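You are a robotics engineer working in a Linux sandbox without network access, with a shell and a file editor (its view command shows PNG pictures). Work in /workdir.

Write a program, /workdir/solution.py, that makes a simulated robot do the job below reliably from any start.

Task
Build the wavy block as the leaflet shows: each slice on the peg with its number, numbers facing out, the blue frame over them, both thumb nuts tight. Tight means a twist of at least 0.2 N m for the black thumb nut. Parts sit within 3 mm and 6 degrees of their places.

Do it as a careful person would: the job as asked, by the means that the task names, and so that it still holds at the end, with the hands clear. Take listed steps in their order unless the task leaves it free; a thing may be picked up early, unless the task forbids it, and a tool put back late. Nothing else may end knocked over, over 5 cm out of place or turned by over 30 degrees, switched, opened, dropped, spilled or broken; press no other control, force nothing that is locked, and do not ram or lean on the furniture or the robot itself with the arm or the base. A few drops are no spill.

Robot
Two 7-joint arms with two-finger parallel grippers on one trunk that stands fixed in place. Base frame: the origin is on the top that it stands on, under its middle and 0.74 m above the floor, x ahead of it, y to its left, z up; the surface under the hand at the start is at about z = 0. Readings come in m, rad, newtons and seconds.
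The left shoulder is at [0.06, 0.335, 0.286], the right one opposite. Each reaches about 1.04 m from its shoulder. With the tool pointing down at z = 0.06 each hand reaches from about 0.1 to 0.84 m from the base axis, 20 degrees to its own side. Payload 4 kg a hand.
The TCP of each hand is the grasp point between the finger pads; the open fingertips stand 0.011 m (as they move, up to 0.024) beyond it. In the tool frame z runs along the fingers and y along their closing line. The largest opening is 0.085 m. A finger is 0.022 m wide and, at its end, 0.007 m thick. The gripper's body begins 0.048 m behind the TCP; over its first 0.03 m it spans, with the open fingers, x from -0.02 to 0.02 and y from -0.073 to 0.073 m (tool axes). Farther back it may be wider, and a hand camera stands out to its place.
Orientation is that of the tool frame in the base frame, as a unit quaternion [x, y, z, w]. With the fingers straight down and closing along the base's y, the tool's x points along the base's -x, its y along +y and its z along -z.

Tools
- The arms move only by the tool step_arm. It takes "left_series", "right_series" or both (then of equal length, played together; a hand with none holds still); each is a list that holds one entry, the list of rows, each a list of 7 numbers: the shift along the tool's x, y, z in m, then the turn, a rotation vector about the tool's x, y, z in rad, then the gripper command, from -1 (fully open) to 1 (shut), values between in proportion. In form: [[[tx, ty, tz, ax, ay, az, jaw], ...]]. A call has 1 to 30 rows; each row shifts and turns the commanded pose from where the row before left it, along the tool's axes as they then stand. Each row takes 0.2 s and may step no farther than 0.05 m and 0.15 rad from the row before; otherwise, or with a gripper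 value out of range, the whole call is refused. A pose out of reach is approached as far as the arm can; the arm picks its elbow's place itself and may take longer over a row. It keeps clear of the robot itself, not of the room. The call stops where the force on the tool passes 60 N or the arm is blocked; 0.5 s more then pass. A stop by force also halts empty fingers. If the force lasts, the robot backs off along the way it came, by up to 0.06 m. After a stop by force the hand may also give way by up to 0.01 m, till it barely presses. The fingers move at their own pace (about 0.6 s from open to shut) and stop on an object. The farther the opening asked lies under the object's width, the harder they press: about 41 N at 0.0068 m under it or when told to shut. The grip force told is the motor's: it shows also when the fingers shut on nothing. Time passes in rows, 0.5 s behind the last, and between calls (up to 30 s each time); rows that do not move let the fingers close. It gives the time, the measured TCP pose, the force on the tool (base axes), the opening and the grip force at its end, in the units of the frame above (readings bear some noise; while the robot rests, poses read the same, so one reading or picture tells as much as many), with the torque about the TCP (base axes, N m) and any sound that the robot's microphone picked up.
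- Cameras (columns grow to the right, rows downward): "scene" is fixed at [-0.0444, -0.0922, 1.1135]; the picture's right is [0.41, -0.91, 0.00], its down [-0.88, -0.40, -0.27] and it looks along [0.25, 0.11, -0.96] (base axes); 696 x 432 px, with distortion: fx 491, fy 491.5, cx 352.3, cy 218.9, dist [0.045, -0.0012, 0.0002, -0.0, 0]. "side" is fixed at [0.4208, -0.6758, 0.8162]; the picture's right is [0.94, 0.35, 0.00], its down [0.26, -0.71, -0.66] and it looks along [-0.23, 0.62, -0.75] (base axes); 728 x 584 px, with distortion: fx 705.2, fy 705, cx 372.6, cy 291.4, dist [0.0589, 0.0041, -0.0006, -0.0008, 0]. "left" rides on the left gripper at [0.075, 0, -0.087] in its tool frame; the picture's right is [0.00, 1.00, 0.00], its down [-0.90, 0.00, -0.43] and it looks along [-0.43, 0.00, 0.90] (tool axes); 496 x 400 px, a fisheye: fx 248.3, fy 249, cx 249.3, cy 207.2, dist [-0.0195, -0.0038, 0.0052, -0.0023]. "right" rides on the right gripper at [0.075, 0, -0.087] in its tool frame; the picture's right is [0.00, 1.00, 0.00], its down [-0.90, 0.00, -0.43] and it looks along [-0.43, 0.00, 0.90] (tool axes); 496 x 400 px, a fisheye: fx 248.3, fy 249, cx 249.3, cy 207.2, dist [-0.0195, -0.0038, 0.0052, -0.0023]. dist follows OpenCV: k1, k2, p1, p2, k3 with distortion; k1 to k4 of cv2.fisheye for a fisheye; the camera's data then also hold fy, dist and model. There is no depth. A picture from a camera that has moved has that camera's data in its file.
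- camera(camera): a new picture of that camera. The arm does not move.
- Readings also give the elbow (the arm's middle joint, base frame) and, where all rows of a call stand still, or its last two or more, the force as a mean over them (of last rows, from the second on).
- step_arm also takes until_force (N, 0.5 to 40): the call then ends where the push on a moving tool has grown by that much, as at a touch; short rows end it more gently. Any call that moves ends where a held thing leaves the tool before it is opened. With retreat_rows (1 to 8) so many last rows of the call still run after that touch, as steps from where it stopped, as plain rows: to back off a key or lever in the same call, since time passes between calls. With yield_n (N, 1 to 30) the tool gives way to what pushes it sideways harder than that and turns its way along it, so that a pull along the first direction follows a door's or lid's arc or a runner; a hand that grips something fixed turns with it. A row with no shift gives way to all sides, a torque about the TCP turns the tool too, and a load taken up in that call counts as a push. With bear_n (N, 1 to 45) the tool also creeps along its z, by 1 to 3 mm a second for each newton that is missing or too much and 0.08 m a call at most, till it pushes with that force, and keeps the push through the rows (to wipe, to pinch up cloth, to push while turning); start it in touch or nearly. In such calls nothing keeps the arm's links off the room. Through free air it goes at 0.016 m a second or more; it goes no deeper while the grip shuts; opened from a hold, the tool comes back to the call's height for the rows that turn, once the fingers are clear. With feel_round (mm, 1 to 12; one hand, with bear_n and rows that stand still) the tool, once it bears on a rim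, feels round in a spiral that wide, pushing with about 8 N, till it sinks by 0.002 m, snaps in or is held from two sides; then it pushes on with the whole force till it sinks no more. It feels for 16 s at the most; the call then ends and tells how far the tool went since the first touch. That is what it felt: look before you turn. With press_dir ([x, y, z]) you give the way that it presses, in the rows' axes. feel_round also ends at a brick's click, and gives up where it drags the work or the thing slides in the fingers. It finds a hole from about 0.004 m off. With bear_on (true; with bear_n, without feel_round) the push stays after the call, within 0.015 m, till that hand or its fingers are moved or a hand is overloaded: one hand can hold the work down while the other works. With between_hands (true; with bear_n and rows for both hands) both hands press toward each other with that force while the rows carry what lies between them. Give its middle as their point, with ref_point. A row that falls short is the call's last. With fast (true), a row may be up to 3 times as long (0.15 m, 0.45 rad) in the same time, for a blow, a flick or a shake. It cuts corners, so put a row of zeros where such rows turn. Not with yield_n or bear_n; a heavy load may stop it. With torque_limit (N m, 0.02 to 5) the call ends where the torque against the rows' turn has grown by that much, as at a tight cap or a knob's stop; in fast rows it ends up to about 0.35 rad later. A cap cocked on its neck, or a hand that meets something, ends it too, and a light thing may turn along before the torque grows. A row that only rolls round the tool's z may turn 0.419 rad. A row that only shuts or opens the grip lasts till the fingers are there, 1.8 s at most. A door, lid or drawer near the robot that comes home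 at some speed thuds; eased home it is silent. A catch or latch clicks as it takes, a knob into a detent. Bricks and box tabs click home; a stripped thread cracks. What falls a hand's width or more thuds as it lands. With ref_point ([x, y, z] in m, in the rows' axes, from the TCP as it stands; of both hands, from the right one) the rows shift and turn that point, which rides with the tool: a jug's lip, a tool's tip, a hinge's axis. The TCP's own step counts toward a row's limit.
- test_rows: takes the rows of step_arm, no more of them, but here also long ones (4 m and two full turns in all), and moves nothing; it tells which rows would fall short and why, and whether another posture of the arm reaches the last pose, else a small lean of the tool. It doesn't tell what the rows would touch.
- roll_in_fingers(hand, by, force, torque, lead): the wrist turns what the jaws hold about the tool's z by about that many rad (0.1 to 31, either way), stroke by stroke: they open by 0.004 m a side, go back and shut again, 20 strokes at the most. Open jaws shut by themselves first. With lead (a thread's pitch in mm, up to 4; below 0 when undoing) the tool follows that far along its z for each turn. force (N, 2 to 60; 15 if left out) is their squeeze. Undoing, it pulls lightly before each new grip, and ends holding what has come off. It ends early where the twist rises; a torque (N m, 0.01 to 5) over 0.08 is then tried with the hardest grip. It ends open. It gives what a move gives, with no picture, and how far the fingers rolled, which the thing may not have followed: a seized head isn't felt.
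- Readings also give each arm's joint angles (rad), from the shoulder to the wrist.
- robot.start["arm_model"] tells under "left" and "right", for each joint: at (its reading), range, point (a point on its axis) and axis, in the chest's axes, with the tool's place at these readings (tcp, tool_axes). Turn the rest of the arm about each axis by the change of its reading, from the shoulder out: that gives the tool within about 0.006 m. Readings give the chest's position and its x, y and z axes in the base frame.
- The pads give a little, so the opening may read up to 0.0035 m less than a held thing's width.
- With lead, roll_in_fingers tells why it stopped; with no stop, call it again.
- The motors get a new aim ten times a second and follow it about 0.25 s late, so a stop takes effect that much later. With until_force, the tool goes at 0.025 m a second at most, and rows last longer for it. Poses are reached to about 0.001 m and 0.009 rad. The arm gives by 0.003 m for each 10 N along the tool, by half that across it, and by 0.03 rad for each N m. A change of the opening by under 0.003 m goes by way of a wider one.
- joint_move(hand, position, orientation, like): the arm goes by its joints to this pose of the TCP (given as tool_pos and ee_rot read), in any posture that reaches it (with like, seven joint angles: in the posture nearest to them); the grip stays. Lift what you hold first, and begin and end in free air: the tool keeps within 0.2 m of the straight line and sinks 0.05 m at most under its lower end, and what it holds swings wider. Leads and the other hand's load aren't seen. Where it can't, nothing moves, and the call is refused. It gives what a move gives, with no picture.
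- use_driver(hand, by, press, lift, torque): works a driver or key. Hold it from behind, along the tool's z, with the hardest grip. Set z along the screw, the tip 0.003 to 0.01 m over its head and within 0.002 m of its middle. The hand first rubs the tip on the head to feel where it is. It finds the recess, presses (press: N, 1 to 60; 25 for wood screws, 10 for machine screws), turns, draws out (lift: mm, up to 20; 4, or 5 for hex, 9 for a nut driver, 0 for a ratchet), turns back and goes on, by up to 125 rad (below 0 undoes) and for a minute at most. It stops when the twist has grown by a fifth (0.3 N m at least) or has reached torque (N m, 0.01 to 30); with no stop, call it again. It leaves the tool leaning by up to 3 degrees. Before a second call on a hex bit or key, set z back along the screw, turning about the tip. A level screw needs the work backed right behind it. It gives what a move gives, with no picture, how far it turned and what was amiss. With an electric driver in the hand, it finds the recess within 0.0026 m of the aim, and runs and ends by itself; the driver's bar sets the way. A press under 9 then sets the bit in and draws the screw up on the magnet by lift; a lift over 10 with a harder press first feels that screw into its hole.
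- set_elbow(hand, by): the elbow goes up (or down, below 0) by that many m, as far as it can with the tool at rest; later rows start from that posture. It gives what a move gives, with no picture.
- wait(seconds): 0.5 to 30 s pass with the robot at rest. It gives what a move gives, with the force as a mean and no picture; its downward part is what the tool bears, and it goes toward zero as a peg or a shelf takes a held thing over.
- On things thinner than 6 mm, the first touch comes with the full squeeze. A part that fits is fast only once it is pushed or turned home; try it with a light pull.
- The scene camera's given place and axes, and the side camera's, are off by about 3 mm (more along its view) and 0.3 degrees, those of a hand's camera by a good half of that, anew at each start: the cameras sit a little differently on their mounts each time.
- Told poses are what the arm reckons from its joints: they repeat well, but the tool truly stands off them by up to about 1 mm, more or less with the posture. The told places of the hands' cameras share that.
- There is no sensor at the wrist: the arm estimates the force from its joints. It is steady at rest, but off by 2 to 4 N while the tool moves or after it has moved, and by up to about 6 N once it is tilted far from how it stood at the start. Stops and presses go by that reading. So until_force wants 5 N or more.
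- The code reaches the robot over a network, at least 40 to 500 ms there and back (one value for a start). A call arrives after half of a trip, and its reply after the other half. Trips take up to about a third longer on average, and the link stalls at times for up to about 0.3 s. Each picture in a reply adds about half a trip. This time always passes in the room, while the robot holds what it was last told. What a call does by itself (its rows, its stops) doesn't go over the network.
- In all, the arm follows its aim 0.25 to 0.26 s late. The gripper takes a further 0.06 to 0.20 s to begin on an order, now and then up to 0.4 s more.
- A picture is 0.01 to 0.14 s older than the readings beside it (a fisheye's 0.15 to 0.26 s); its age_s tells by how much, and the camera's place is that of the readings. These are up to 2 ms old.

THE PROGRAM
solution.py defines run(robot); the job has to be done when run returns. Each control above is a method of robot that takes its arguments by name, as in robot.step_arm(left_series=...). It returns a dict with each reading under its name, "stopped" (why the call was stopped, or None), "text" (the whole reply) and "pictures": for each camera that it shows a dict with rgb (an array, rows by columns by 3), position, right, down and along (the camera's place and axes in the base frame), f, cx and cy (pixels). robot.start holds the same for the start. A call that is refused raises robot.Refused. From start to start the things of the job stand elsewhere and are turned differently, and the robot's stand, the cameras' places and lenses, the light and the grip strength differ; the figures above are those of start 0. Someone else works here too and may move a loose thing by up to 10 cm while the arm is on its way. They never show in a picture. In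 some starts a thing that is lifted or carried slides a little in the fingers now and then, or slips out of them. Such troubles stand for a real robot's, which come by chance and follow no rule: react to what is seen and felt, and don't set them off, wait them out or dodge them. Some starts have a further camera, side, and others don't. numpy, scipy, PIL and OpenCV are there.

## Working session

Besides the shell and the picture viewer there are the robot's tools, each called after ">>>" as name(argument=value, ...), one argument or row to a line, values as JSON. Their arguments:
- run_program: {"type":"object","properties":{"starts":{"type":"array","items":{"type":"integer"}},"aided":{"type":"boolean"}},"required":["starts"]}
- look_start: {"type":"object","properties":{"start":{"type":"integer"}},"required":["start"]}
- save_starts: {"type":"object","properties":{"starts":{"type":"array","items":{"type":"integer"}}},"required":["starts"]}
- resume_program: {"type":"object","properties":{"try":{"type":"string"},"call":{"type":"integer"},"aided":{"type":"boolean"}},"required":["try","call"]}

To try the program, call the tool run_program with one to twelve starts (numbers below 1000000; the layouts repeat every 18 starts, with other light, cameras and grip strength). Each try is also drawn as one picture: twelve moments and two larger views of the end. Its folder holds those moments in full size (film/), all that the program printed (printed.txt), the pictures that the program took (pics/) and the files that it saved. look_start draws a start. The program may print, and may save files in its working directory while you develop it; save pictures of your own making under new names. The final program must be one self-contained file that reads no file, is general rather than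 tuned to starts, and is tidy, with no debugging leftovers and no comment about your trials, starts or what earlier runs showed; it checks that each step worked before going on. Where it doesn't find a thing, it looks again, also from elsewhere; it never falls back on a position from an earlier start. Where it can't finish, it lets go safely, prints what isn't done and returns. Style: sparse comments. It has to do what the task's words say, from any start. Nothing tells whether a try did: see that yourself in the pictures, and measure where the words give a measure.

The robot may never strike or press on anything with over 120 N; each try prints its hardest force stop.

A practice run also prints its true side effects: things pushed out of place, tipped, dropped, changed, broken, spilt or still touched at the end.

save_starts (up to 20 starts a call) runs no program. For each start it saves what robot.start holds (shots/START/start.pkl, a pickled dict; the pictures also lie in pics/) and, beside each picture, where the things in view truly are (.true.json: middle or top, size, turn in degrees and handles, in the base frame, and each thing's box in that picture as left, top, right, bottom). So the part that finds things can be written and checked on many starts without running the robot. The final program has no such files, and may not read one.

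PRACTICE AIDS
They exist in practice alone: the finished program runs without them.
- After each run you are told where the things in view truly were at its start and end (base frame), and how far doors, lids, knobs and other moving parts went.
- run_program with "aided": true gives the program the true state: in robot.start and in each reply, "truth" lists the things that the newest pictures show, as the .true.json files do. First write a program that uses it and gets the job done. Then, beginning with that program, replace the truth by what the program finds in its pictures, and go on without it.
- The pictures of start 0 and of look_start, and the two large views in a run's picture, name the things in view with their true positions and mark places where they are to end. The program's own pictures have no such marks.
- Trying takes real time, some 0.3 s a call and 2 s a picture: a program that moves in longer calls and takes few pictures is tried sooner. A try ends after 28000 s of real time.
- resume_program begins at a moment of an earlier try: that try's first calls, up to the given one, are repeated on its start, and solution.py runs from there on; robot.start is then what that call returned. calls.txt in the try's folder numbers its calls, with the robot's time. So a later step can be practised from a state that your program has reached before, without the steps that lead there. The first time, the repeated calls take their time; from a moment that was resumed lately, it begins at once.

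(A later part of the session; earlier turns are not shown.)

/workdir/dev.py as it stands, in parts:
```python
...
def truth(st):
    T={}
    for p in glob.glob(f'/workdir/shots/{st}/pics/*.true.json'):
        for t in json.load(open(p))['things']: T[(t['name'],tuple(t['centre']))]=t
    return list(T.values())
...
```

```bash
cd /workdir && cat src/g_rig.py src/z_debug.py dev.py t18.py t12.py
```

```text
# ---------------------------------------------------------------- moving without touching

class Trouble(Exception):
    """A step did not go as planned."""


SELF_MARGIN, TRAVEL_MARGIN, TRAVEL_FLOOR = 0.006, 0.012, 0.063
PARKED = [(0.1, 1.7), (-0.3, 1.9), (0.35, 1.3), (-0.6, 1.9)]
POSTURES = [(swivel, flip) for flip in (False, True) for swivel in (0.0, 0.45, -0.45, 0.9, -0.9)]


class Rig:
    """The robot, with what is known of the room around it."""

    def __init__(self, robot, scene):
        self.robot, self.scene, self.state = robot, scene, dict(robot.start)
        chest = np.array(self.state["chest position"], float)
        self.arms = {h: Arm(self.state["arm_model"][h], chest) for h in HANDS}
        self.aim = {h: self.tool(h) for h in HANDS}
        self.opening = dict.fromkeys(HANDS, WIDEST)
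        self.mount = {camera: np.eye(4) for camera in ("scene", *HANDS)}
        self.random = np.random.default_rng(0)

    def joints(self, hand):
        return np.array(self.state[hand + "_joint angles"], float)

    def tool(self, hand):
        return pose(self.state[hand + "_tool_pos"], Rotation.from_quat(self.state[hand + "_ee_rot"]).as_matrix())

    def width(self, hand):
        return float(np.clip(self.state[hand + "_gripper_width"], 0, WIDEST))

    def force(self, hand):
        return np.array(self.state[hand + "_ft_force"], float)

    def held(self, hand):
        return next((t for t in self.scene.things if t.hand == hand), None)

    def body(self, hand):
        centres, radii = self.arms[hand].balls(self.joints(hand), self.width(hand))
        return np.c_[centres[0], radii]

    # Clearance and postures

    def room_distance(self, points, skip=(), floor=0.0):
        low, high = self.scene.table + [(-0.2, -0.2), (0.0, 0.2)]
        distance = np.minimum(points[..., 2] - floor, np.minimum(points[..., :2] - low, high - points[..., :2]).min(-1))
        for thing in self.scene.things:
            if thing.hand is None and thing not in skip:
                shape = thing.shape
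                rough = box_distance(points, thing.T, np.array([[shape.low, shape.high]]))
                if len(shape.hull) > 1:
                    near = rough < 0.04
                    rough[near] = box_distance(points[near], thing.T, shape.hull)
                distance = np.minimum(distance, rough)
        return distance

    def clearance(self, hand, q, opening, load=None, skip=(), floor=0.0, other=True):
        centres, radii = self.arms[hand].balls(q, opening, load)
        points, size = centres[:, UPPER_BALLS:], radii[UPPER_BALLS:]
        distance = np.minimum(self.room_distance(points, skip, floor), stand_distance(points) - SELF_MARGIN) - size
        own = ball_distance(centres[:, ARM_BALLS:], centres[:, :UPPER_BALLS], radii[:UPPER_BALLS]) - radii[ARM_BALLS:]
        mast = rod_distance(centres[:, :UPPER_BALLS], *ROBOT_RODS[1]) - radii[:UPPER_BALLS]
        least = np.min([distance.min(1), own.min(1), mast.min(1)], axis=0)
        if other:
            body = self.body(other_hand(hand))
            least = np.minimum(least, (ball_distance(centres, body[:, :3], body[:, 3]) - radii).min(1) - 0.015)
        return least

    def load(self, hand):
        thing = self.held(hand)
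        return None if thing is None else np.c_[apply(thing.grip, thing.shape.balls[:, :3]), thing.shape.balls[:, 3]]

    def posture(self, hand, poses, openings, skip=(), margin=0.001, near=None):
        """The best joint angles for the first of these poses from which the rest follow in a straight move.

        Returns the angles and their cost, which is infinite where there are none."""
        arm, count = self.arms[hand], len(poses)
        swivel, flip = np.repeat(POSTURES, count, axis=0).T
        q, slack = arm.inverse(np.tile(poses, (len(POSTURES), 1, 1)), swivel, flip > 0)
        q, slack = q.reshape(-1, count, 7), slack.reshape(-1, count).min(1)
        good = (slack > 0.08) & (np.abs(q[..., 5]).min(1) > 0.15) & (np.ptp(q, axis=1).max(1) < 1.0)
        if not good.any():
            return None, np.inf
        q, slack = q[good], slack[good]
        room = np.min([self.clearance(hand, q.reshape(-1, 7), opening, skip=skip, other=False).reshape(-1, count)
                       for opening in openings], axis=(0, 2))
        start = self.joints(hand) if near is None else near
        cost = 0.15 * np.abs(q[:, 0] - start).max(1) + 0.6 * np.abs(q[:, 0, 2]) + 0.5 * (q[:, 0, 5] < 0)
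        cost += 5 * np.maximum(0.25 - slack, 0) + 60 * np.maximum(0.012 - room, 0) + np.where(room > margin, 0, np.inf)
        return q[cost.argmin(), 0], cost.min()

    def parking(self, hand, work):
        """Postures, the best first, in which this arm leaves room for the other one to go through the given ones."""
        busy = self.arms[other_hand(hand)]
        path = np.concatenate([np.linspace(a, b, 5) for a, b in zip([self.joints(other_hand(hand)), *work], work)])
        centres, sizes = busy.balls(path[2:], WIDEST)
        now, side = self.joints(hand), 1 if hand == "left" else -1
        stops = np.array([(side * bearing, lean, 0, bend, 0, np.pi - lean - bend, 0)
                          for bearing in np.arange(-0.3, 2.2, 0.3) for lean, bend in PARKED]) * self.arms[hand].signs
        stops[:, 6] = now[6]
        stops = np.r_[[now], stops[self.clearance(hand, stops, self.width(hand), floor=0.15) > 0.03]]
        own, radii = self.arms[hand].balls(stops, self.width(hand))
        room = ball_distance(own, centres.reshape(-1, 3), np.tile(sizes, len(centres))) - radii
        cost = 0.15 * np.abs(stops - now).max(1) + 0.1 * (np.arange(len(stops)) > 0)
        cost += 8 * (np.maximum(0.12 - room[:, :ARM_BALLS], 0).sum(1) + 3 * np.maximum(0.12 - room[:, ARM_BALLS:], 0).max(1))
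        at_work = busy.balls(work, WIDEST)[0]
        fits = (ball_distance(own, at_work.reshape(-1, 3), np.tile(sizes, len(at_work))) - radii).min(1) > 0.02
        return stops[fits][np.argsort(cost[fits])]

    def route(self, hand, goal):
        arm, start = self.arms[hand], self.joints(hand)
        opening, load = self.width(hand), self.load(hand)
        ends = self.clearance(hand, [start, goal], opening, load, floor=TRAVEL_FLOOR)

        def free(a, b):
            q = np.linspace(a, b, int(np.abs(a - b).max() / 0.04) + 3)
            margin = np.full(len(q), TRAVEL_MARGIN)
            for end, room in zip((start, goal), ends):
                margin = np.minimum(margin, room - 0.002 + 0.04 * np.abs(q - end).max(1))
            return (self.clearance(hand, q, opening, load, floor=TRAVEL_FLOOR) > margin).all()

        if free(start, goal):
            return [goal]
        tools = arm.forward([start, goal])[0]
        out, back = [], []
        for spread in (0.15, 0.3, 0.5, 0.8):
            stops = start + self.random.uniform(0, 1, (40, 1)) * (goal - start)
            stops += self.random.normal(0, spread, stops.shape)
            for q, T in zip((start, goal), tools):
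                lifts = [pose(self.random.normal(0, 0.1 * spread, 3) + Z * 0.25 * spread) @ T for _ in range(6)]
                stops = np.r_[stops, arm.inverse(lifts, q[2], q[5] < 0)[0]]
            stops = stops[arm.slack(stops) > 0.05]
            stops = stops[self.clearance(hand, stops, opening, load, floor=TRAVEL_FLOOR) > 0.025]
            for stop in sorted(stops, key=lambda s: np.linalg.norm(s - start) + np.linalg.norm(s - goal))[:25]:
                first, second = free(start, stop), free(stop, goal)
                if first and second:
                    return [stop, goal]
                out += [stop] * bool(first)
                back += [stop] * bool(second)
            for a, b in sorted(itertools.product(out, back), key=lambda pair: np.linalg.norm(pair[0] - pair[1]))[:30]:
                if free(a, b):
                    return [a, b, goal]
        raise Trouble(f"no free way for the {hand} hand")

    # Commands

    def call(self, control, **arguments):
        try:
            reply = getattr(self.robot, control)(**arguments)
        except self.robot.Refused as refusal:
            raise Trouble(f"{control} was refused: {refusal}") from None
        self.state.update(reply)
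        return reply

    def jaw(self, hand):
        return float(1 - 2 * self.opening[hand] / WIDEST)

    def settle(self, hand, aim):
        """Notes where the hand was sent, or where it is if it did not get there; tells whether it did."""
        shift, angle = gap(aim, self.tool(hand))
        arrived = not self.state["stopped"] and shift < 0.006 and angle < 0.05
        self.aim[hand] = aim if arrived else self.tool(hand)
        return arrived

    def rows(self, hand, T, count):
        start = self.aim[hand]
        shift, spin_by = (T[:3, 3] - start[:3, 3]) / count, untwist(inv(start) @ T)[3:] / count
        return [[*((start[:3, :3] @ turn(spin_by * i)).T @ shift).tolist(), *spin_by.tolist(), self.jaw(hand)]
                for i in range(count)]

    def line(self, hand, T, step=0.03, **how):
        shift, angle = gap(self.aim[hand], T)
        count = min(30, int(max(shift / step, angle / 0.12)) + 1)
        self.call("step_arm", **{hand + "_series": [self.rows(hand, T, count)]}, **how)
        return self.settle(hand, T)

    def grip(self, hand, opening):
        self.opening[hand] = float(np.clip(opening, 0, WIDEST))
        self.call("step_arm", **{hand + "_series": [self.rows(hand, self.aim[hand], 1)]})

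    def swing(self, hand, q):
        arm = self.arms[hand]
        path = arm.forward(np.linspace(self.joints(hand), q, 21))[0]
        points, T = path[:, :3, 3], path[-1]
        if (np.linalg.norm(points - np.linspace(points[0], points[-1], 21), axis=1).max() > 0.14
                or points[:, 2].min() < min(points[0, 2], points[-1, 2]) - 0.035):
            self.swing(hand, (self.joints(hand) + q) / 2)
            return self.swing(hand, q)
        self.call("joint_move", hand=hand, position=T[:3, 3].tolist(), like=q.tolist(),
                  orientation=Rotation.from_matrix(T[:3, :3]).as_quat().tolist())
        if not self.settle(hand, T):
            raise Trouble(f"the {hand} arm stopped on its way: {self.state['stopped']}")

    def travel(self, hand, q):
        if np.abs(q - self.joints(hand)).max() > 0.004:
            for stop in self.route(hand, q):
                self.swing(hand, stop)

    def make_room(self, hand, work):
        """Parks the other arm clear of the given postures of this one."""
        other = other_hand(hand)
        for stop in self.parking(other, work)[:4]:
            try:
                return self.travel(other, stop)
            except Trouble:
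                continue
        raise Trouble(f"the {other} arm cannot make room")

    def picture(self, camera):
        return self.read(camera, self.call("camera", camera=camera)["pictures"][camera])

    def read(self, camera, data):
        rods = [np.c_[np.linspace(a, b, 30), np.full(30, radius + 0.002)] for a, b, radius in ROBOT_RODS]
        bracket = np.c_[np.linspace((-0.09, 0, 0.09), (0.055, 0, 0.09), 8), np.full(8, 0.034)]
        bodies = [self.body(h) + (0, 0, 0, 0.001) for h in HANDS]
        picture = Picture(data, np.concatenate([*rods, bracket, *bodies]), camera if camera in HANDS else None)
        picture.T = picture.told @ self.mount[camera]
        for thing in self.scene.things:
            if thing.hand:
                thing.T = (picture.tool if thing.hand == camera else self.tool(thing.hand)) @ thing.grip
        return picture
import pickle, time
np.set_printoptions(precision=4, suppress=True, linewidth=200)
_read, _call = Rig.read, Rig.call
_n = [0, 0]
def _dread(self, camera, data):
    p = _read(self, camera, data)
    _n[0] += 1
    pickle.dump(dict(data=data, balls=p.balls, hand=p.hand, T=p.T, state={k: v for k, v in self.state.items() if k not in ('pictures', 'truth')}, aim=self.aim,
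                     things=[(t.name, t.T, t.hand, t.grip, t.placed) for t in self.things]), open(f'p{_n[0]:03d}.pkl', 'wb'))
    print(f'   picture p{_n[0]:03d} {camera}')
    return p
def _dcall(self, control, **a):
    r = _call(self, control, **a)
    _n[1] += 1
    h = a.get('hand') or ('left' if 'left_series' in a else 'right')
    if control != 'camera':
        extra = {k: v for k, v in a.items() if not k.endswith('series') and k not in ('hand', 'position', 'orientation', 'like')}
        known = ('stopped', 'text', 'time_s', 'truth', 'pictures', 'chest position', 'chest axes')
        more = {k: v for k, v in r.items() if k not in known and not k.startswith(('left_', 'right_')) and 'joints allow' not in k}
        print(f"   #{_n[1]} {r.get('time_s')} {control} {h} {extra or ''} p={r.get(h + '_tool_pos')} F={r.get(h + '_ft_force')} M={r.get(h + '_moment')} w={r.get(h + '_gripper_width')} g={r.get(h + '_grasp_force')}",
              r['stopped'] or '', more or '')
    return r
Rig.read, Rig.call = _dread, _dcall
import pickle,glob,json,sys,os,time
for f in sorted(glob.glob('/workdir/src/[a-y]_*.py')): exec(compile(open(f).read(),f,'exec'))
from mont import mont,nat
np.set_printoptions(precision=4,suppress=True,linewidth=170)
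def virt(v,target,half,n=300,up=Z):
    a=unit(np.array(target)-v.eye); d=np.linalg.norm(np.array(target)-v.eye)
    r=unit(np.cross(a,up)); dn=np.cross(a,r); g=np.linspace(-half,half,n)
    P=np.array(target)+g[None,:,None]*r+g[:,None,None]*dn
    uv=v.project(P).astype(np.float32)
    im=cv2.remap(v.rgb,uv[...,0],uv[...,1],cv2.INTER_CUBIC)[:,:,::-1]
    def proj(Q):
        Q=np.asarray(Q,float)-v.eye; Q=Q*d/(Q@a)[...,None]
        return (np.stack([Q@r,Q@dn],-1)+half)/(2*half)*(n-1)
    return np.ascontiguousarray((255*(im/255.)**0.8).astype(np.uint8)),proj
def truth(st):
    T={}
    for p in glob.glob(f'/workdir/shots/{st}/pics/*.true.json'):
        for t in json.load(open(p))['things']: T[(t['name'],tuple(t['centre']))]=t
    return list(T.values())
def loadp(f):
    r=pickle.load(open(f,'rb')); p=Picture(r['data'],r['balls'],r['hand']); p.T=r['T']; p.rec=r; p.name=f.split('/')[-1][:-4]
    return p
def run_dir(n): return glob.glob(f'/workdir/runs/{int(n):03d}_*')[0]
def pics(n,*ks): 
    fs=sorted(glob.glob(run_dir(n)+'/p*.pkl')) if not ks else [run_dir(n)+f'/p{k:03d}.pkl' for k in ks]
    return [loadp(f) for f in fs]
def overlay(v,items,target=None,half=0.05,n=400,reach=2,up=Z):
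    if target is not None: im,proj=virt(v,target,half,n,up)
    else:
        S=n/v.width; im=cv2.resize((255*(v.rgb[:,:,::-1]/255.)**0.7).astype(np.uint8),None,fx=S,fy=S,interpolation=cv2.INTER_CUBIC); proj=lambda Q:(v.project(Q)+.5)*S-.5
    for shape,T in items:
        e=v.edges(shape,T,reach,[o for o in items if o[1] is not T])
        if not len(e.index): continue
        for u,f,o in zip(proj(apply(T,e.points)),e.found,e.offset):
            cv2.circle(im,tuple(np.int32(np.round(u))),1,(0,255,0) if f>0.3 and abs(o)<0.7 else (0,0,255),-1)
    return im
from t13 import *
def report(sc,st):
    tr=truth(st); sl=tr_things(st); out=[]
    for t in sc.things:
        if t.kind=='slice':
            n=min(sl,key=lambda n:gap(sl[n],t.T)[0]); d,a=gap(sl[n],t.T)
            if d>.012 or a>.1 or n!=t.number: out.append(f'slice{t.number}(true {n}) d={d*1000:.0f} a={a:.2f} doubt={sc.doubt(t):.2f} blur={t.blur*1000:.1f} at {t.T[:2,3].round(3)}')
        elif t.kind in('nut','frame'):
            d=min(np.linalg.norm(np.array(u['centre'][:2])-t.T[:2,3]) for u in tr if t.kind in u['name'])
            if d>.012: out.append(f'{t.kind} d={d*1000:.0f} at {t.T[:2,3].round(3)}')
        elif t.kind=='spool' and t.T[0,3]<.45: out.append(f'spool at {t.T[:2,3]}')
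    f=lambda k:[(round(t.T[0,3],3),round(t.T[1,3],3),round(np.degrees(yaw_of(t.T)))) for t in sc.of(k)]
    return str({k:len(sc.of(k)) for k in SOUGHT})+str(f('plate')+f('leaflet')).replace('np.float64','')+''.join('\n      '+o for o in out)
if __name__=='__main__':
  for st in (map(int,sys.argv[1:]) if sys.argv[1:] else range(18)):
    sc=Scene(); rig=Rig(R(st),sc); ts=[]
    for cam in ('scene','left','right'):
        t=time.time(); sc.see(rig.read(cam,rig.state['pictures'][cam])); ts.append(round(time.time()-t,1))
    print(st,ts,report(sc,st))
from dev import *
class R:
    def __init__(s,st): s.start=pickle.load(open(f'shots/{st}/start.pkl','rb'))
```

```bash
cd /workdir && cat exp2.py && cat t13.py | head -40 && cat mont.py && ls runs && ls runs/006*
```

```text
def run(robot):
    rig = Rig(robot)
    T = robot.start['truth']; T = T['things'] if isinstance(T, dict) else T
    sl = [Thing(f'slice {i+1}', SLICES[i+1], flat(*t['centre'][:2], np.radians(t['yaw']))) for i, t in enumerate([t for t in T if t['name'] == 'block slice'])]
    nuts = [Thing('nut', NUT, flat(*t['centre'][:2], 0)) for t in T if 'nut' in t['name']]
    frame = Thing('frame', FRAME, flat(0.423, 0.06, np.radians(-88)))
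    plate = Thing('plate', PLATE, flat(0.29, 0.06, -np.pi / 2, PLATE_TOP * MM))
    rig.things = sl + nuts + [frame, plate, Thing('leaflet', LEAFLET, flat(0.487, 0.048, -np.pi / 2) @ LEAFLET_LEAN)]
    h = 'right'
    rig.travel('left', rig.posture('left', [tool_down((0.3, 0.55, 0.35), 0)], WIDEST)[0])
    pics = []
    for k in range(4):
        yaw = -(np.pi - k * np.pi / 2)
        Tt = tool_down(plate.T[:3, 3] + Z * 0.12 - 0.02 * np.array([np.cos(yaw), np.sin(yaw), 0]), yaw)
        rig.travel(h, rig.posture(h, [Tt], WIDEST)[0]); pics.append(rig.picture(h))
    P, rig.mount[h], s = fit_mount(plate.T, pics, rig.around(plate))
    print(h, untwist(P), untwist(rig.mount[h]) * 1000, s)
    def look(t, local):
        p = rig.picture(h)
        Ts, s, w = fit(t.shape, p.tool @ t.grip, [p], ANYHOW, axes=p.tool[:3, :3]); print('in hand', untwist(inv(p.tool @ t.grip) @ Ts) * 1000, s, w)
        t.grip = inv(p.tool) @ Ts
        Tp, s, w = fit(PLATE, P, [p], np.array([.001, .001, .001, .004, .004, .004]), reaches=(3, 2, 1.5), others=rig.around(plate) + [(t.shape, Ts)])
        print('plate', untwist(inv(P) @ Tp) * 1000, s, w, 'cam-aim', untwist(inv(rig.aim[h]) @ p.tool) * 1000)
        print('error', untwist(inv(Tp @ local) @ Ts) * 1000)
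        return Tp @ local, Ts
    t = frame
    G = tool_down((0.02, 0, 0.0136 - 0.009 + finger_reach(0.076)), 0)
    rig.travel(h, rig.posture(h, [raised(t.T @ G, 0.08), t.T @ G], WIDEST, skip=[t], margin=-0.01)[0]); p = rig.picture(h)
    T0 = t.T; t.T, s, w = fit(t.shape, t.T, [p], ON_TABLE, others=rig.around(t)); print('fit', untwist(inv(T0) @ t.T) * 1000, s, w)
    rig.line(h, raised(t.T @ G, 0.025)); p = rig.picture(h)
    T0 = t.T; t.T, s, w = fit(t.shape, t.T, [p], ON_TABLE, others=rig.around(t)); print('fit', untwist(inv(T0) @ t.T) * 1000, s, w)
    rig.line(h, t.T @ G, until_force=10); rig.grip(h, 0); t.hand, t.grip = h, inv(G)
    rig.line(h, raised(rig.aim[h], 0.095))
    local = pose((0, 0, 0.008))
    rig.line(h, P @ local @ pose((0, 0, 0.075)) @ G)
    goal, Ts = look(t, local)
    rig.line(h, goal @ pose((0, 0, 0.026)) @ inv(t.grip), until_force=10)
    goal, Ts = look(t, local)
    M = inv(Ts) @ rig.aim[h]
    rig.line(h, goal @ pose((0, 0, 0.024)) @ M)
    goal, Ts = look(t, local)
    rig.line(h, raised(rig.aim[h], -0.027), step=0.003, until_force=8)
    goal, Ts = look(t, local)
    rig.grip(h, WIDEST); t.hand = None; t.T = goal
    rig.line(h, raised(rig.aim[h], 0.08))
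    p = rig.picture(h); Ts, s, w = fit(t.shape, t.T, [p], ANYHOW, others=rig.around(t, plate)); print('seated', untwist(inv(goal) @ Ts) * 1000, s, w)
    t = nuts[0]
    G = tool_down((0, 0, 0.003 + finger_reach(0.026)), 0)
    rig.grip(h, 0.045)
    t.T = flat(*t.T[:2, 3], -np.pi / 2)
    rig.travel(h, rig.posture(h, [raised(t.T @ G, 0.06), t.T @ G], 0.045, skip=[t], margin=0.0)[0]); p = rig.picture(h)
    T0 = t.T; t.T, s, w = fit(t.shape, t.T, [p], ON_TABLE * [1, 1, 1, 1, 1, 0.001], others=rig.around(t)); print('fit', untwist(inv(T0) @ t.T) * 1000, s, w)
    rig.line(h, t.T @ G, until_force=10); rig.picture(h); rig.grip(h, 0); t.hand, t.grip = h, inv(G); rig.picture(h)
    rig.line(h, raised(rig.aim[h], 0.06))
    local = pose((-STUD * MM, 0, STUD_TOP * MM), turn(Z * np.pi))
    rig.travel(h, rig.posture(h, [P @ local @ pose((0, 0, 0.02)) @ G], 0.026, margin=0.0)[0])
    goal, Ts = look(t, local)
    rig.line(h, goal @ pose((0, 0, 0.004)) @ G)
    goal, Ts = look(t, local)
    rig.line(h, raised(rig.aim[h], -0.012), step=0.002, until_force=6)
    goal, Ts = look(t, local)
    for i in range(4):
        r = rig.call('roll_in_fingers', hand=h, by=[3, 20, 31, 31][i], force=20, torque=0.35, lead=1.0); print(r['text'])
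        rig.aim[h] = rig.tool(h); rig.picture(h)
        if 'side' in robot.start['pictures']: rig.picture('side')
from dev import *
from t12 import R
HALF=pose(axes=turn(Z*np.pi))
def tr_things(st):
    tr=[t for t in json.load(open(f'shots/{st}/pics/000_scene.true.json'))['things']]
    allt=truth(st); out=[]
    # order by the file lists
    order=[]
    for f in sorted(glob.glob(f'shots/{st}/pics/*.true.json')):
        order.append([tuple(t['centre']) for t in json.load(open(f))['things'] if t['name']=='block slice'])
    sl=[t for t in allt if t['name']=='block slice']; res={}
    for h,ns in ((51,[1]),(44,[2]),(57,[3,7]),(68,[4,6]),(70,[5]),(53,[8])):
        c=[t for t in sl if round(t['size'][2]*1000)==h]
        if len(c)==2:
            a,b=[tuple(t['centre']) for t in c]; ok=False
            for o in order:
                if a in o and b in o:
                    ok=True
                    if o.index(a)>o.index(b): c=c[::-1]
                    break
            if not ok:
                for o in order:
                    for k,u in enumerate((a,b)):
                        if u in o:
                            hs=[round([t for t in sl if tuple(t['centre'])==v][0]['size'][2]*1000) for v in o]
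                            if 70 in hs and not ok:
                                ok=True; first=o.index(u)<hs.index(70)
                                if first!=(k==0): c=c[::-1]
            assert ok,(st,h)
        for n,t in zip(ns,c): res[n]=flat(*t['centre'][:2],np.radians(t['yaw']))
    return res
def redscore(p,shape,T):
    pts=apply(T,np.r_[shape.red_line,shape.roof]); uv=p.project(pts).astype(np.float32)
    v=cv2.remap(p.colours['red'],uv[None,:,0],uv[None,:,1],cv2.INTER_LINEAR)[0]; n=len(shape.red_line)
    return v[:n].mean()-np.median(v[n:])
def evaluate(p,T,others):
    S=Search(p,'pale',others); out=np.zeros((8,2,3))
    for n,sh in SLICES.items():
        Tp,sp=S.polish(sh,T,0.004)
        for f in (0,1):
import pickle,cv2,numpy as np,glob,sys,re
def load(f):
    if f.endswith('.png'): return cv2.imread(f)
    r=pickle.load(open(f,'rb'))
    p=list(r['pictures'].values())[0] if 'pictures' in r else r
    return p['rgb'][:,:,::-1]
def nat(s): return [int(t) if t.isdigit() else t for t in re.split(r'(\d+)',s)]
def mont(ims,cols,out,scale=1,labels=None):
    ims=[cv2.resize(np.ascontiguousarray(i),None,fx=scale,fy=scale,interpolation=cv2.INTER_CUBIC if scale>=1 else cv2.INTER_AREA) for i in ims]
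    h=max(i.shape[0] for i in ims); w=max(i.shape[1] for i in ims)
    ims=[cv2.copyMakeBorder(i,0,h-i.shape[0],0,w-i.shape[1],cv2.BORDER_CONSTANT) for i in ims]
    if labels:
        for i,l in zip(ims,labels): cv2.putText(i,str(l),(3,14),0,0.45,(0,255,255),1)
    while len(ims)%cols: ims.append(np.zeros_like(ims[0]))
    cv2.imwrite(out,np.vstack([np.hstack(ims[i:i+cols]) for i in range(0,len(ims),cols)]))
if __name__=='__main__':
    out,cols,scale,flip=sys.argv[1],int(sys.argv[2]),float(sys.argv[3]),int(sys.argv[4])
    fs=[f for a in sys.argv[5:] for f in sorted(glob.glob(a),key=nat)]
    ims=[load(f) for f in fs]
    if flip: ims=[i[::-1,::-1] for i in ims]
    ims=[(255*(i/255.)**0.75).astype(np.uint8) for i in ims]
    mont(ims,cols,out,scale,[f.split('/')[-1][:-4] for f in fs])
002_start0
003_start0
004_start0
005_start0
006_start0
calls.txt
film
film.png
p001.pkl
p002.pkl
p003.pkl
p004.pkl
p005.pkl
p006.pkl
p007.pkl
p008.pkl
p009.pkl
p010.pkl
p011.pkl
p012.pkl
p013.pkl
p014.pkl
p015.pkl
p016.pkl
p017.pkl
p018.pkl
p019.pkl
p020.pkl
p021.pkl
p022.pkl
p023.pkl
p024.pkl
p025.pkl
pics
printed.txt
solution.py
```

View /workdir/start0/pics/000_scene.png

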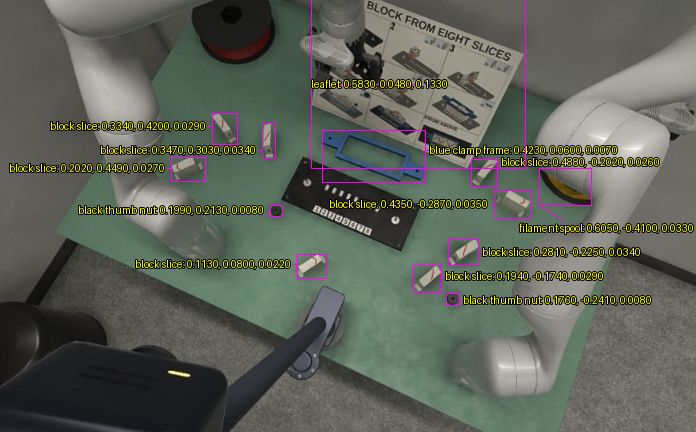

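View /workdir/start0/pics/000_side.png

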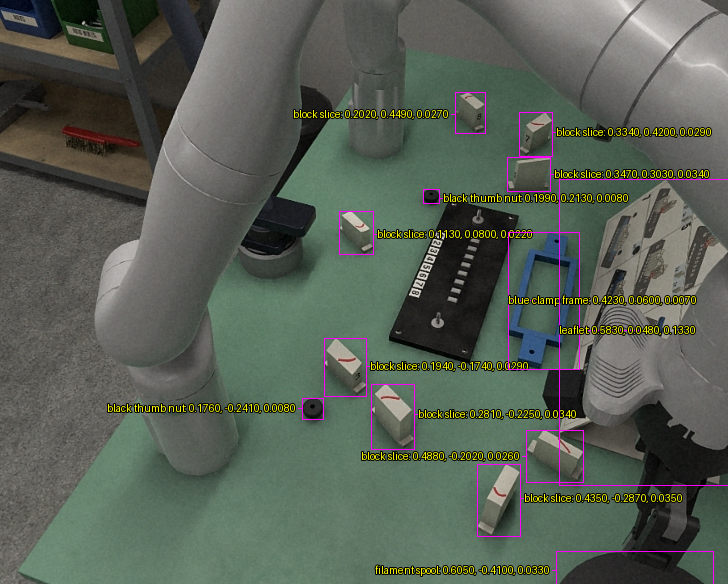

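```bash
cd /workdir && time python3 t18.py 2>&1 | tail -90
```

```text
0 [4.6, 1.7, 4.4] {'plate': 1, 'leaflet': 1, 'spool': 1, 'frame': 1, 'slice': 9, 'nut': 3}[((0.292), (0.061), -90), ((0.49), (0.049), -90)]
      slice8(true 8) d=14 a=0.02 doubt=0.59 blur=4.8 at [0.189 0.445]
      sliceNone(true 1) d=205 a=0.05 doubt=0.60 blur=6.6 at [ 0.667 -0.302]
      nut d=12 at [0.187 0.21 ]
      nut d=473 at [0.523 0.558]
1 [5.0, 1.0, 1.2] {'plate': 1, 'leaflet': 1, 'spool': 2, 'frame': 1, 'slice': 9, 'nut': 2}[((0.279), (-0.135), -90), ((0.508), (-0.21), -85)]
      frame d=12 at [ 0.144 -0.121]
      slice8(true 8) d=12 a=0.00 doubt=0.59 blur=2.5 at [0.065 0.128]
      sliceNone(true 6) d=166 a=1.98 doubt=0.60 blur=7.0 at [ 0.009 -0.518]
2 [3.7, 2.2, 2.3] {'plate': 1, 'leaflet': 1, 'spool': 0, 'frame': 1, 'slice': 8, 'nut': 6}[((0.29), (0.06), -90), ((0.506), (0.09), -84)]
      nut d=416 at [ 0.541 -0.341]
      nut d=415 at [ 0.513 -0.414]
      nut d=403 at [ 0.517 -0.374]
      nut d=551 at [0.504 0.518]
3 [5.6, 4.1, 5.8] {'plate': 1, 'leaflet': 1, 'spool': 0, 'frame': 1, 'slice': 8, 'nut': 5}[((0.288), (0.057), -90), ((0.514), (0.086), -95)]
      nut d=265 at [0.588 0.439]
      nut d=368 at [ 0.521 -0.449]
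      nut d=246 at [0.547 0.451]
4 [3.5, 2.5, 1.8] {'plate': 1, 'leaflet': 1, 'spool': 1, 'frame': 1, 'slice': 9, 'nut': 4}[((0.288), (0.06), -90), ((0.517), (0.067), -86)]
      nut d=412 at [0.515 0.562]
      sliceNone(true 5) d=176 a=1.31 doubt=0.60 blur=4.4 at [ 0.664 -0.129]
      nut d=398 at [0.574 0.427]
5 [3.3, 2.2, 2.1] {'plate': 1, 'leaflet': 1, 'spool': 0, 'frame': 1, 'slice': 8, 'nut': 7}[((0.289), (0.063), -90), ((0.49), (0.014), -89)]
      nut d=335 at [ 0.52  -0.449]
      nut d=276 at [0.52  0.568]
      nut d=312 at [0.646 0.443]
      nut d=242 at [0.573 0.441]
      nut d=349 at [ 0.583 -0.322]
6 [4.6, 2.1, 2.2] {'plate': 1, 'leaflet': 1, 'spool': 1, 'frame': 1, 'slice': 8, 'nut': 3}[((0.293), (-0.044), -90), ((0.504), (-0.06), -91)]
      nut d=558 at [0.515 0.443]
7 [3.7, 2.6, 1.4] {'plate': 1, 'leaflet': 1, 'spool': 0, 'frame': 1, 'slice': 7, 'nut': 7}[((0.288), (0.161), -90), ((0.49), (0.093), -87)]
      nut d=257 at [0.528 0.578]
      nut d=228 at [ 0.507 -0.321]
      nut d=266 at [ 0.536 -0.35 ]
      nut d=291 at [0.514 0.642]
      nut d=267 at [ 0.57  -0.216]
8 [4.2, 0.8, 0.6] {'plate': 1, 'leaflet': 1, 'spool': 2, 'frame': 1, 'slice': 7, 'nut': 3}[((0.188), (0.062), -90), ((0.395), (-0.024), -90)]
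      nut d=381 at [0.215 0.399]
9 [3.6, 2.4, 1.9] {'plate': 1, 'leaflet': 1, 'spool': 0, 'frame': 1, 'slice': 8, 'nut': 6}[((0.288), (0.059), -90), ((0.53), (0.097), -89)]
      nut d=262 at [ 0.526 -0.358]
      nut d=278 at [ 0.518 -0.437]
      nut d=347 at [0.644 0.443]
      nut d=321 at [0.518 0.548]
10 [2.9, 1.5, 2.3] {'plate': 1, 'leaflet': 1, 'spool': 2, 'frame': 1, 'slice': 8, 'nut': 3}[((0.242), (-0.092), -90), ((0.455), (-0.107), -93)]
      nut d=376 at [ 0.62  -0.319]
11 [3.5, 1.7, 3.4] {'plate': 1, 'leaflet': 1, 'spool': 1, 'frame': 1, 'slice': 8, 'nut': 2}[((0.297), (-0.043), -90), ((0.498), (-0.021), -93)]
      nut d=243 at [0.514 0.433]
12 [4.1, 2.0, 2.8] {'plate': 1, 'leaflet': 1, 'spool': 1, 'frame': 1, 'slice': 8, 'nut': 3}[((0.286), (-0.14), -90), ((0.518), (-0.17), -91)]
      nut d=313 at [ 0.636 -0.525]
13 [3.4, 1.7, 1.1] {'plate': 1, 'leaflet': 1, 'spool': 1, 'frame': 1, 'slice': 8, 'nut': 4}[((0.288), (0.058), -90), ((0.533), (0.038), -91)]
      nut d=187 at [0.612 0.432]
      nut d=112 at [0.53  0.469]
14 [5.5, 1.9, 5.9] {'plate': 1, 'leaflet': 1, 'spool': 1, 'frame': 1, 'slice': 8, 'nut': 3}[((0.237), (0.007), -90), ((0.457), (0.091), -89)]
      nut d=309 at [ 0.64  -0.439]
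15 [2.9, 1.8, 3.5] {'plate': 1, 'leaflet': 1, 'spool': 0, 'frame': 1, 'slice': 7, 'nut': 5}[((0.293), (0.157), -90), ((0.519), (0.238), -92)]
      nut d=299 at [ 0.523 -0.312]
      nut d=335 at [ 0.531 -0.355]
      nut d=412 at [ 0.683 -0.275]
16 [3.6, 2.5, 2.2] {'plate': 1, 'leaflet': 1, 'spool': 2, 'frame': 1, 'slice': 9, 'nut': 2}[((0.29), (0.059), -90), ((0.512), (0.024), -86)]
      sliceNone(true 7) d=330 a=2.82 doubt=0.60 blur=4.8 at [-0.02  0.49]
17 [5.2, 1.5, 2.4] {'plate': 1, 'leaflet': 1, 'spool': 2, 'frame': 1, 'slice': 8, 'nut': 1}[((0.289), (-0.041), -90), ((0.519), (-0.107), -89)]
      slice2(true 2) d=146 a=2.71 doubt=0.60 blur=5.3 at [0.032 0.396]
real	2m37.068s
user	2m35.112s
sys	0m1.825s
```

```bash
cd /workdir && cat > t19.py <<'E'
from t13 import *
for st in range(18):
    tr=truth(st)
    print(st,' '.join(f"{t['name'].split()[-1][:5]}({t['centre'][0]:.2f},{t['centre'][1]:.2f})" for t in sorted(tr,key=lambda t:t['name'])))
print({t['name']:t['size'] for t in truth(0)})
E
python3 t19.py; cat runs/006_start0/printed.txt | cut -c1-330 | tail -50
```

```text
0 nut(0.20,0.21) nut(0.18,-0.24) slice(0.49,-0.20) slice(0.11,0.08) slice(0.19,-0.17) slice(0.35,0.30) slice(0.43,-0.29) slice(0.28,-0.23) slice(0.33,0.42) slice(0.20,0.45) frame(0.42,0.06) spool(0.60,-0.41) leafl(0.58,0.05)
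1 nut(0.54,0.10) nut(0.27,-0.55) slice(0.32,-0.32) slice(0.30,0.09) slice(0.42,-0.52) slice(0.40,0.10) slice(0.38,-0.43) slice(0.16,-0.45) slice(0.41,0.23) slice(0.08,0.12) frame(0.15,-0.12) spool(0.60,-0.61) leafl(0.60,-0.20)
2 nut(0.07,0.18) nut(0.14,-0.23) slice(0.52,-0.17) slice(0.29,0.28) slice(0.22,-0.30) slice(0.44,0.40) slice(0.16,0.04) slice(0.22,-0.15) slice(0.32,0.45) slice(0.16,0.14) frame(0.42,0.04) spool(0.60,-0.41) leafl(0.60,0.10)
3 nut(0.39,0.26) nut(0.26,-0.19) slice(0.41,-0.35) slice(0.19,0.34) slice(0.17,-0.02) slice(0.37,0.32) slice(0.58,-0.19) slice(0.29,-0.24) slice(0.28,0.27) slice(0.43,0.15) frame(0.40,-0.04) spool(0.60,-0.41) leafl(0.61,0.08)
4 nut(0.20,0.30) nut(0.21,-0.18) slice(0.40,-0.21) slice(0.14,0.24) slice(0.19,0.07) slice(0.46,0.39) slice(0.51,-0.21) slice(0.25,-0.25) slice(0.17,0.36) slice(0.34,0.35) frame(0.42,0.15) spool(0.60,-0.41) leafl(0.61,0.07)
5 nut(0.35,0.35) nut(0.24,-0.27) slice(0.20,-0.00) slice(0.20,0.11) slice(0.43,-0.32) slice(0.28,0.37) slice(0.26,-0.34) slice(0.38,-0.20) slice(0.20,0.32) slice(0.17,0.19) frame(0.42,0.09) spool(0.60,-0.41) leafl(0.59,0.02)
6 nut(0.14,0.04) nut(0.36,-0.35) slice(0.29,-0.34) slice(0.19,0.13) slice(0.19,-0.14) slice(0.34,0.26) slice(0.23,-0.27) slice(0.16,-0.36) slice(0.48,0.23) slice(0.35,0.19) frame(0.43,-0.05) spool(0.60,-0.51) leafl(0.60,-0.06)
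7 nut(0.32,0.42) nut(0.30,-0.22) slice(0.36,-0.05) slice(0.15,0.53) slice(0.12,0.00) slice(0.31,0.50) slice(0.14,-0.20) slice(0.39,-0.14) slice(0.34,0.57) slice(0.45,0.48) frame(0.42,0.16) spool(0.60,-0.31) leafl(0.59,0.10)
8 nut(0.10,0.03) nut(0.28,-0.35) slice(0.32,-0.22) slice(-0.04,0.24) slice(0.07,-0.11) slice(0.19,0.40) slice(0.06,-0.19) slice(0.17,-0.18) slice(0.26,0.53) slice(0.19,0.31) frame(0.32,0.05) spool(0.51,-0.41) leafl(0.49,-0.02)
9 nut(0.34,0.28) nut(0.27,-0.32) slice(0.32,-0.17) slice(0.14,0.24) slice(0.10,-0.10) slice(0.46,0.33) slice(0.41,-0.20) slice(0.16,-0.19) slice(0.30,0.38) slice(0.33,0.50) frame(0.45,0.03) spool(0.60,-0.41) leafl(0.63,0.10)
10 nut(0.42,0.16) nut(0.24,-0.33) slice(0.32,-0.38) slice(0.24,0.20) slice(0.41,-0.40) slice(0.36,0.25) slice(0.24,-0.49) slice(0.18,-0.31) slice(0.08,-0.11) slice(0.14,0.20) frame(0.38,-0.15) spool(0.56,-0.56) leafl(0.55,-0.11)
11 nut(0.30,0.33) nut(0.42,-0.33) slice(0.28,-0.31) slice(0.15,-0.07) slice(0.51,-0.30) slice(0.34,0.18) slice(0.36,-0.26) slice(0.19,-0.21) slice(0.18,0.17) slice(0.40,0.27) frame(0.43,-0.04) spool(0.60,-0.51) leafl(0.60,-0.02)
12 nut(0.17,0.18) nut(0.33,-0.44) slice(0.46,-0.46) slice(0.10,0.10) slice(0.23,-0.34) slice(0.40,0.12) slice(0.33,-0.50) slice(0.14,-0.39) slice(0.27,0.09) slice(0.48,0.14) frame(0.46,-0.10) spool(0.60,-0.61) leafl(0.61,-0.17)
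13 nut(0.42,0.43) nut(0.29,-0.21) slice(0.10,-0.03) slice(0.38,0.33) slice(0.13,0.09) slice(0.29,0.33) slice(0.37,-0.12) slice(0.37,-0.20) slice(0.31,0.27) slice(0.29,0.47) frame(0.43,0.09) spool(0.60,0.53) spool(0.60,-0.41) leafl(0.63,0.04)
14 nut(0.43,0.20) nut(0.38,-0.28) slice(0.28,-0.34) slice(0.35,0.34) slice(0.23,-0.17) slice(0.29,0.24) slice(0.48,-0.23) slice(0.28,-0.23) slice(0.04,0.24) slice(0.11,0.12) frame(0.38,0.04) spool(0.56,-0.46) leafl(0.56,0.09)
15 nut(0.27,0.42) nut(0.31,-0.11) slice(0.36,-0.27) slice(0.40,0.41) slice(0.12,-0.01) slice(0.26,0.35) slice(0.17,-0.20) slice(0.40,-0.13) slice(0.15,0.17) slice(0.17,0.44) frame(0.43,0.19) spool(0.60,-0.31) leafl(0.61,0.24)
16 nut(0.23,0.39) nut(0.14,-0.27) slice(0.16,-0.17) slice(0.32,0.34) slice(0.29,-0.17) slice(0.48,0.30) slice(0.47,-0.24) slice(0.38,-0.27) slice(0.16,0.21) slice(0.16,0.02) frame(0.43,0.13) spool(0.60,-0.41) leafl(0.61,0.03)
17 nut(0.24,0.29) nut(0.41,-0.22) slice(0.15,-0.17) slice(0.16,0.32) slice(0.33,-0.33) slice(0.43,0.30) slice(0.29,-0.47) slice(0.24,-0.28) slice(0.12,0.17) slice(0.27,0.18) frame(0.44,-0.04) spool(0.60,-0.51) leafl(0.61,-0.10)
{'block slice': [0.018, 0.068, 0.053], 'blue clamp frame': [0.26, 0.076, 0.014], 'black thumb nut': [0.026, 0.026, 0.015], 'leaflet': [0.42, 0.193, 0.265], 'filament spool': [0.2, 0.2, 0.065]}
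left_ee_rot: [1.0, 0.001, -0.001, -0.001]
left_ft_force: [0.8, 0.0, 0.9]
left_mean force: [0.59, -0.04, 1.18]
left_moment: [0.04, 0.21, -0.15]
left_gripper_width: 0.0851
left_grasp_force: 0.1
left_joint angles: [-0.63, 0.033, 0.119, 1.688, -0.002, 1.421, 0.747]
left_elbow: [0.068, 0.3431, 0.706]
right_tool_pos: [0.2904, 0.1741, 0.0667]
right_ee_rot: [-0.409, 0.912, -0.005, -0.002]
right_ft_force: [-0.6, -1.6, 0.0]
right_mean force: [-0.59, -1.73, -0.25]
right_moment: [0.15, -0.07, -0.07]
right_gripper_width: 0.0384
right_grasp_force: 0.1
right_joint angles: [1.491, 0.897, 0.646, 1.429, -0.578, 1.019, -3.016]
right_elbow: [0.0929, -0.0009, 0.5461]
chest position: [-0.0001, 0.0001, 0.2857]
chest axes: [[1.0, 0.0, 0.0], [0.0, 1.0, 0.0], [0.0, 0.0, 1.0]]
fingers rolled: 15.708
strokes: 6
   picture p022 right
   picture p023 side
   #51 289.8 roll_in_fingers right {'by': 31, 'force': 20, 'torque': 0.35, 'lead': 1.0} p=[0.2894, 0.1743, 0.0652] F=[-1.6, 0.7, -2.1] M=[-0.02, -0.2, 0.2] w=0.0384 g=0.0 the twist at the wrist rose to the torque asked for {'fingers rolled': 8.308, 'strokes': 5}
time_s: 289.8
left_tool_pos: [0.3002, 0.5501, 0.3497]
left_ee_rot: [1.0, 0.001, -0.001, -0.001]
left_ft_force: [0.7, 0.6, 1.1]
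left_mean force: [0.85, 0.41, 1.08]
left_moment: [-0.11, 0.2, -0.17]
left_gripper_width: 0.0851
left_grasp_force: 0.2
left_joint angles: [-0.63, 0.033, 0.119, 1.688, -0.002, 1.421, 0.747]
left_elbow: [0.068, 0.3431, 0.706]
right_tool_pos: [0.2894, 0.1743, 0.0652]
right_ee_rot: [0.978, -0.21, 0.0, 0.005]
right_ft_force: [-1.6, 0.7, -2.1]
right_mean force: [-1.21, 0.38, -1.32]
right_moment: [-0.02, -0.2, 0.2]
right_gripper_width: 0.0384
right_grasp_force: 0.0
right_joint angles: [1.236, 0.831, 0.166, 1.414, -0.152, 0.918, -1.452]
right_elbow: [0.168, -0.0377, 0.569]
chest position: [-0.0001, 0.0001, 0.2857]
chest axes: [[1.0, 0.0, 0.0], [0.0, 1.0, 0.0], [0.0, 0.0, 1.0]]
fingers rolled: 8.308
strokes: 5
stopped: the twist at the wrist rose to the torque asked for
   picture p024 right
   picture p025 side
```

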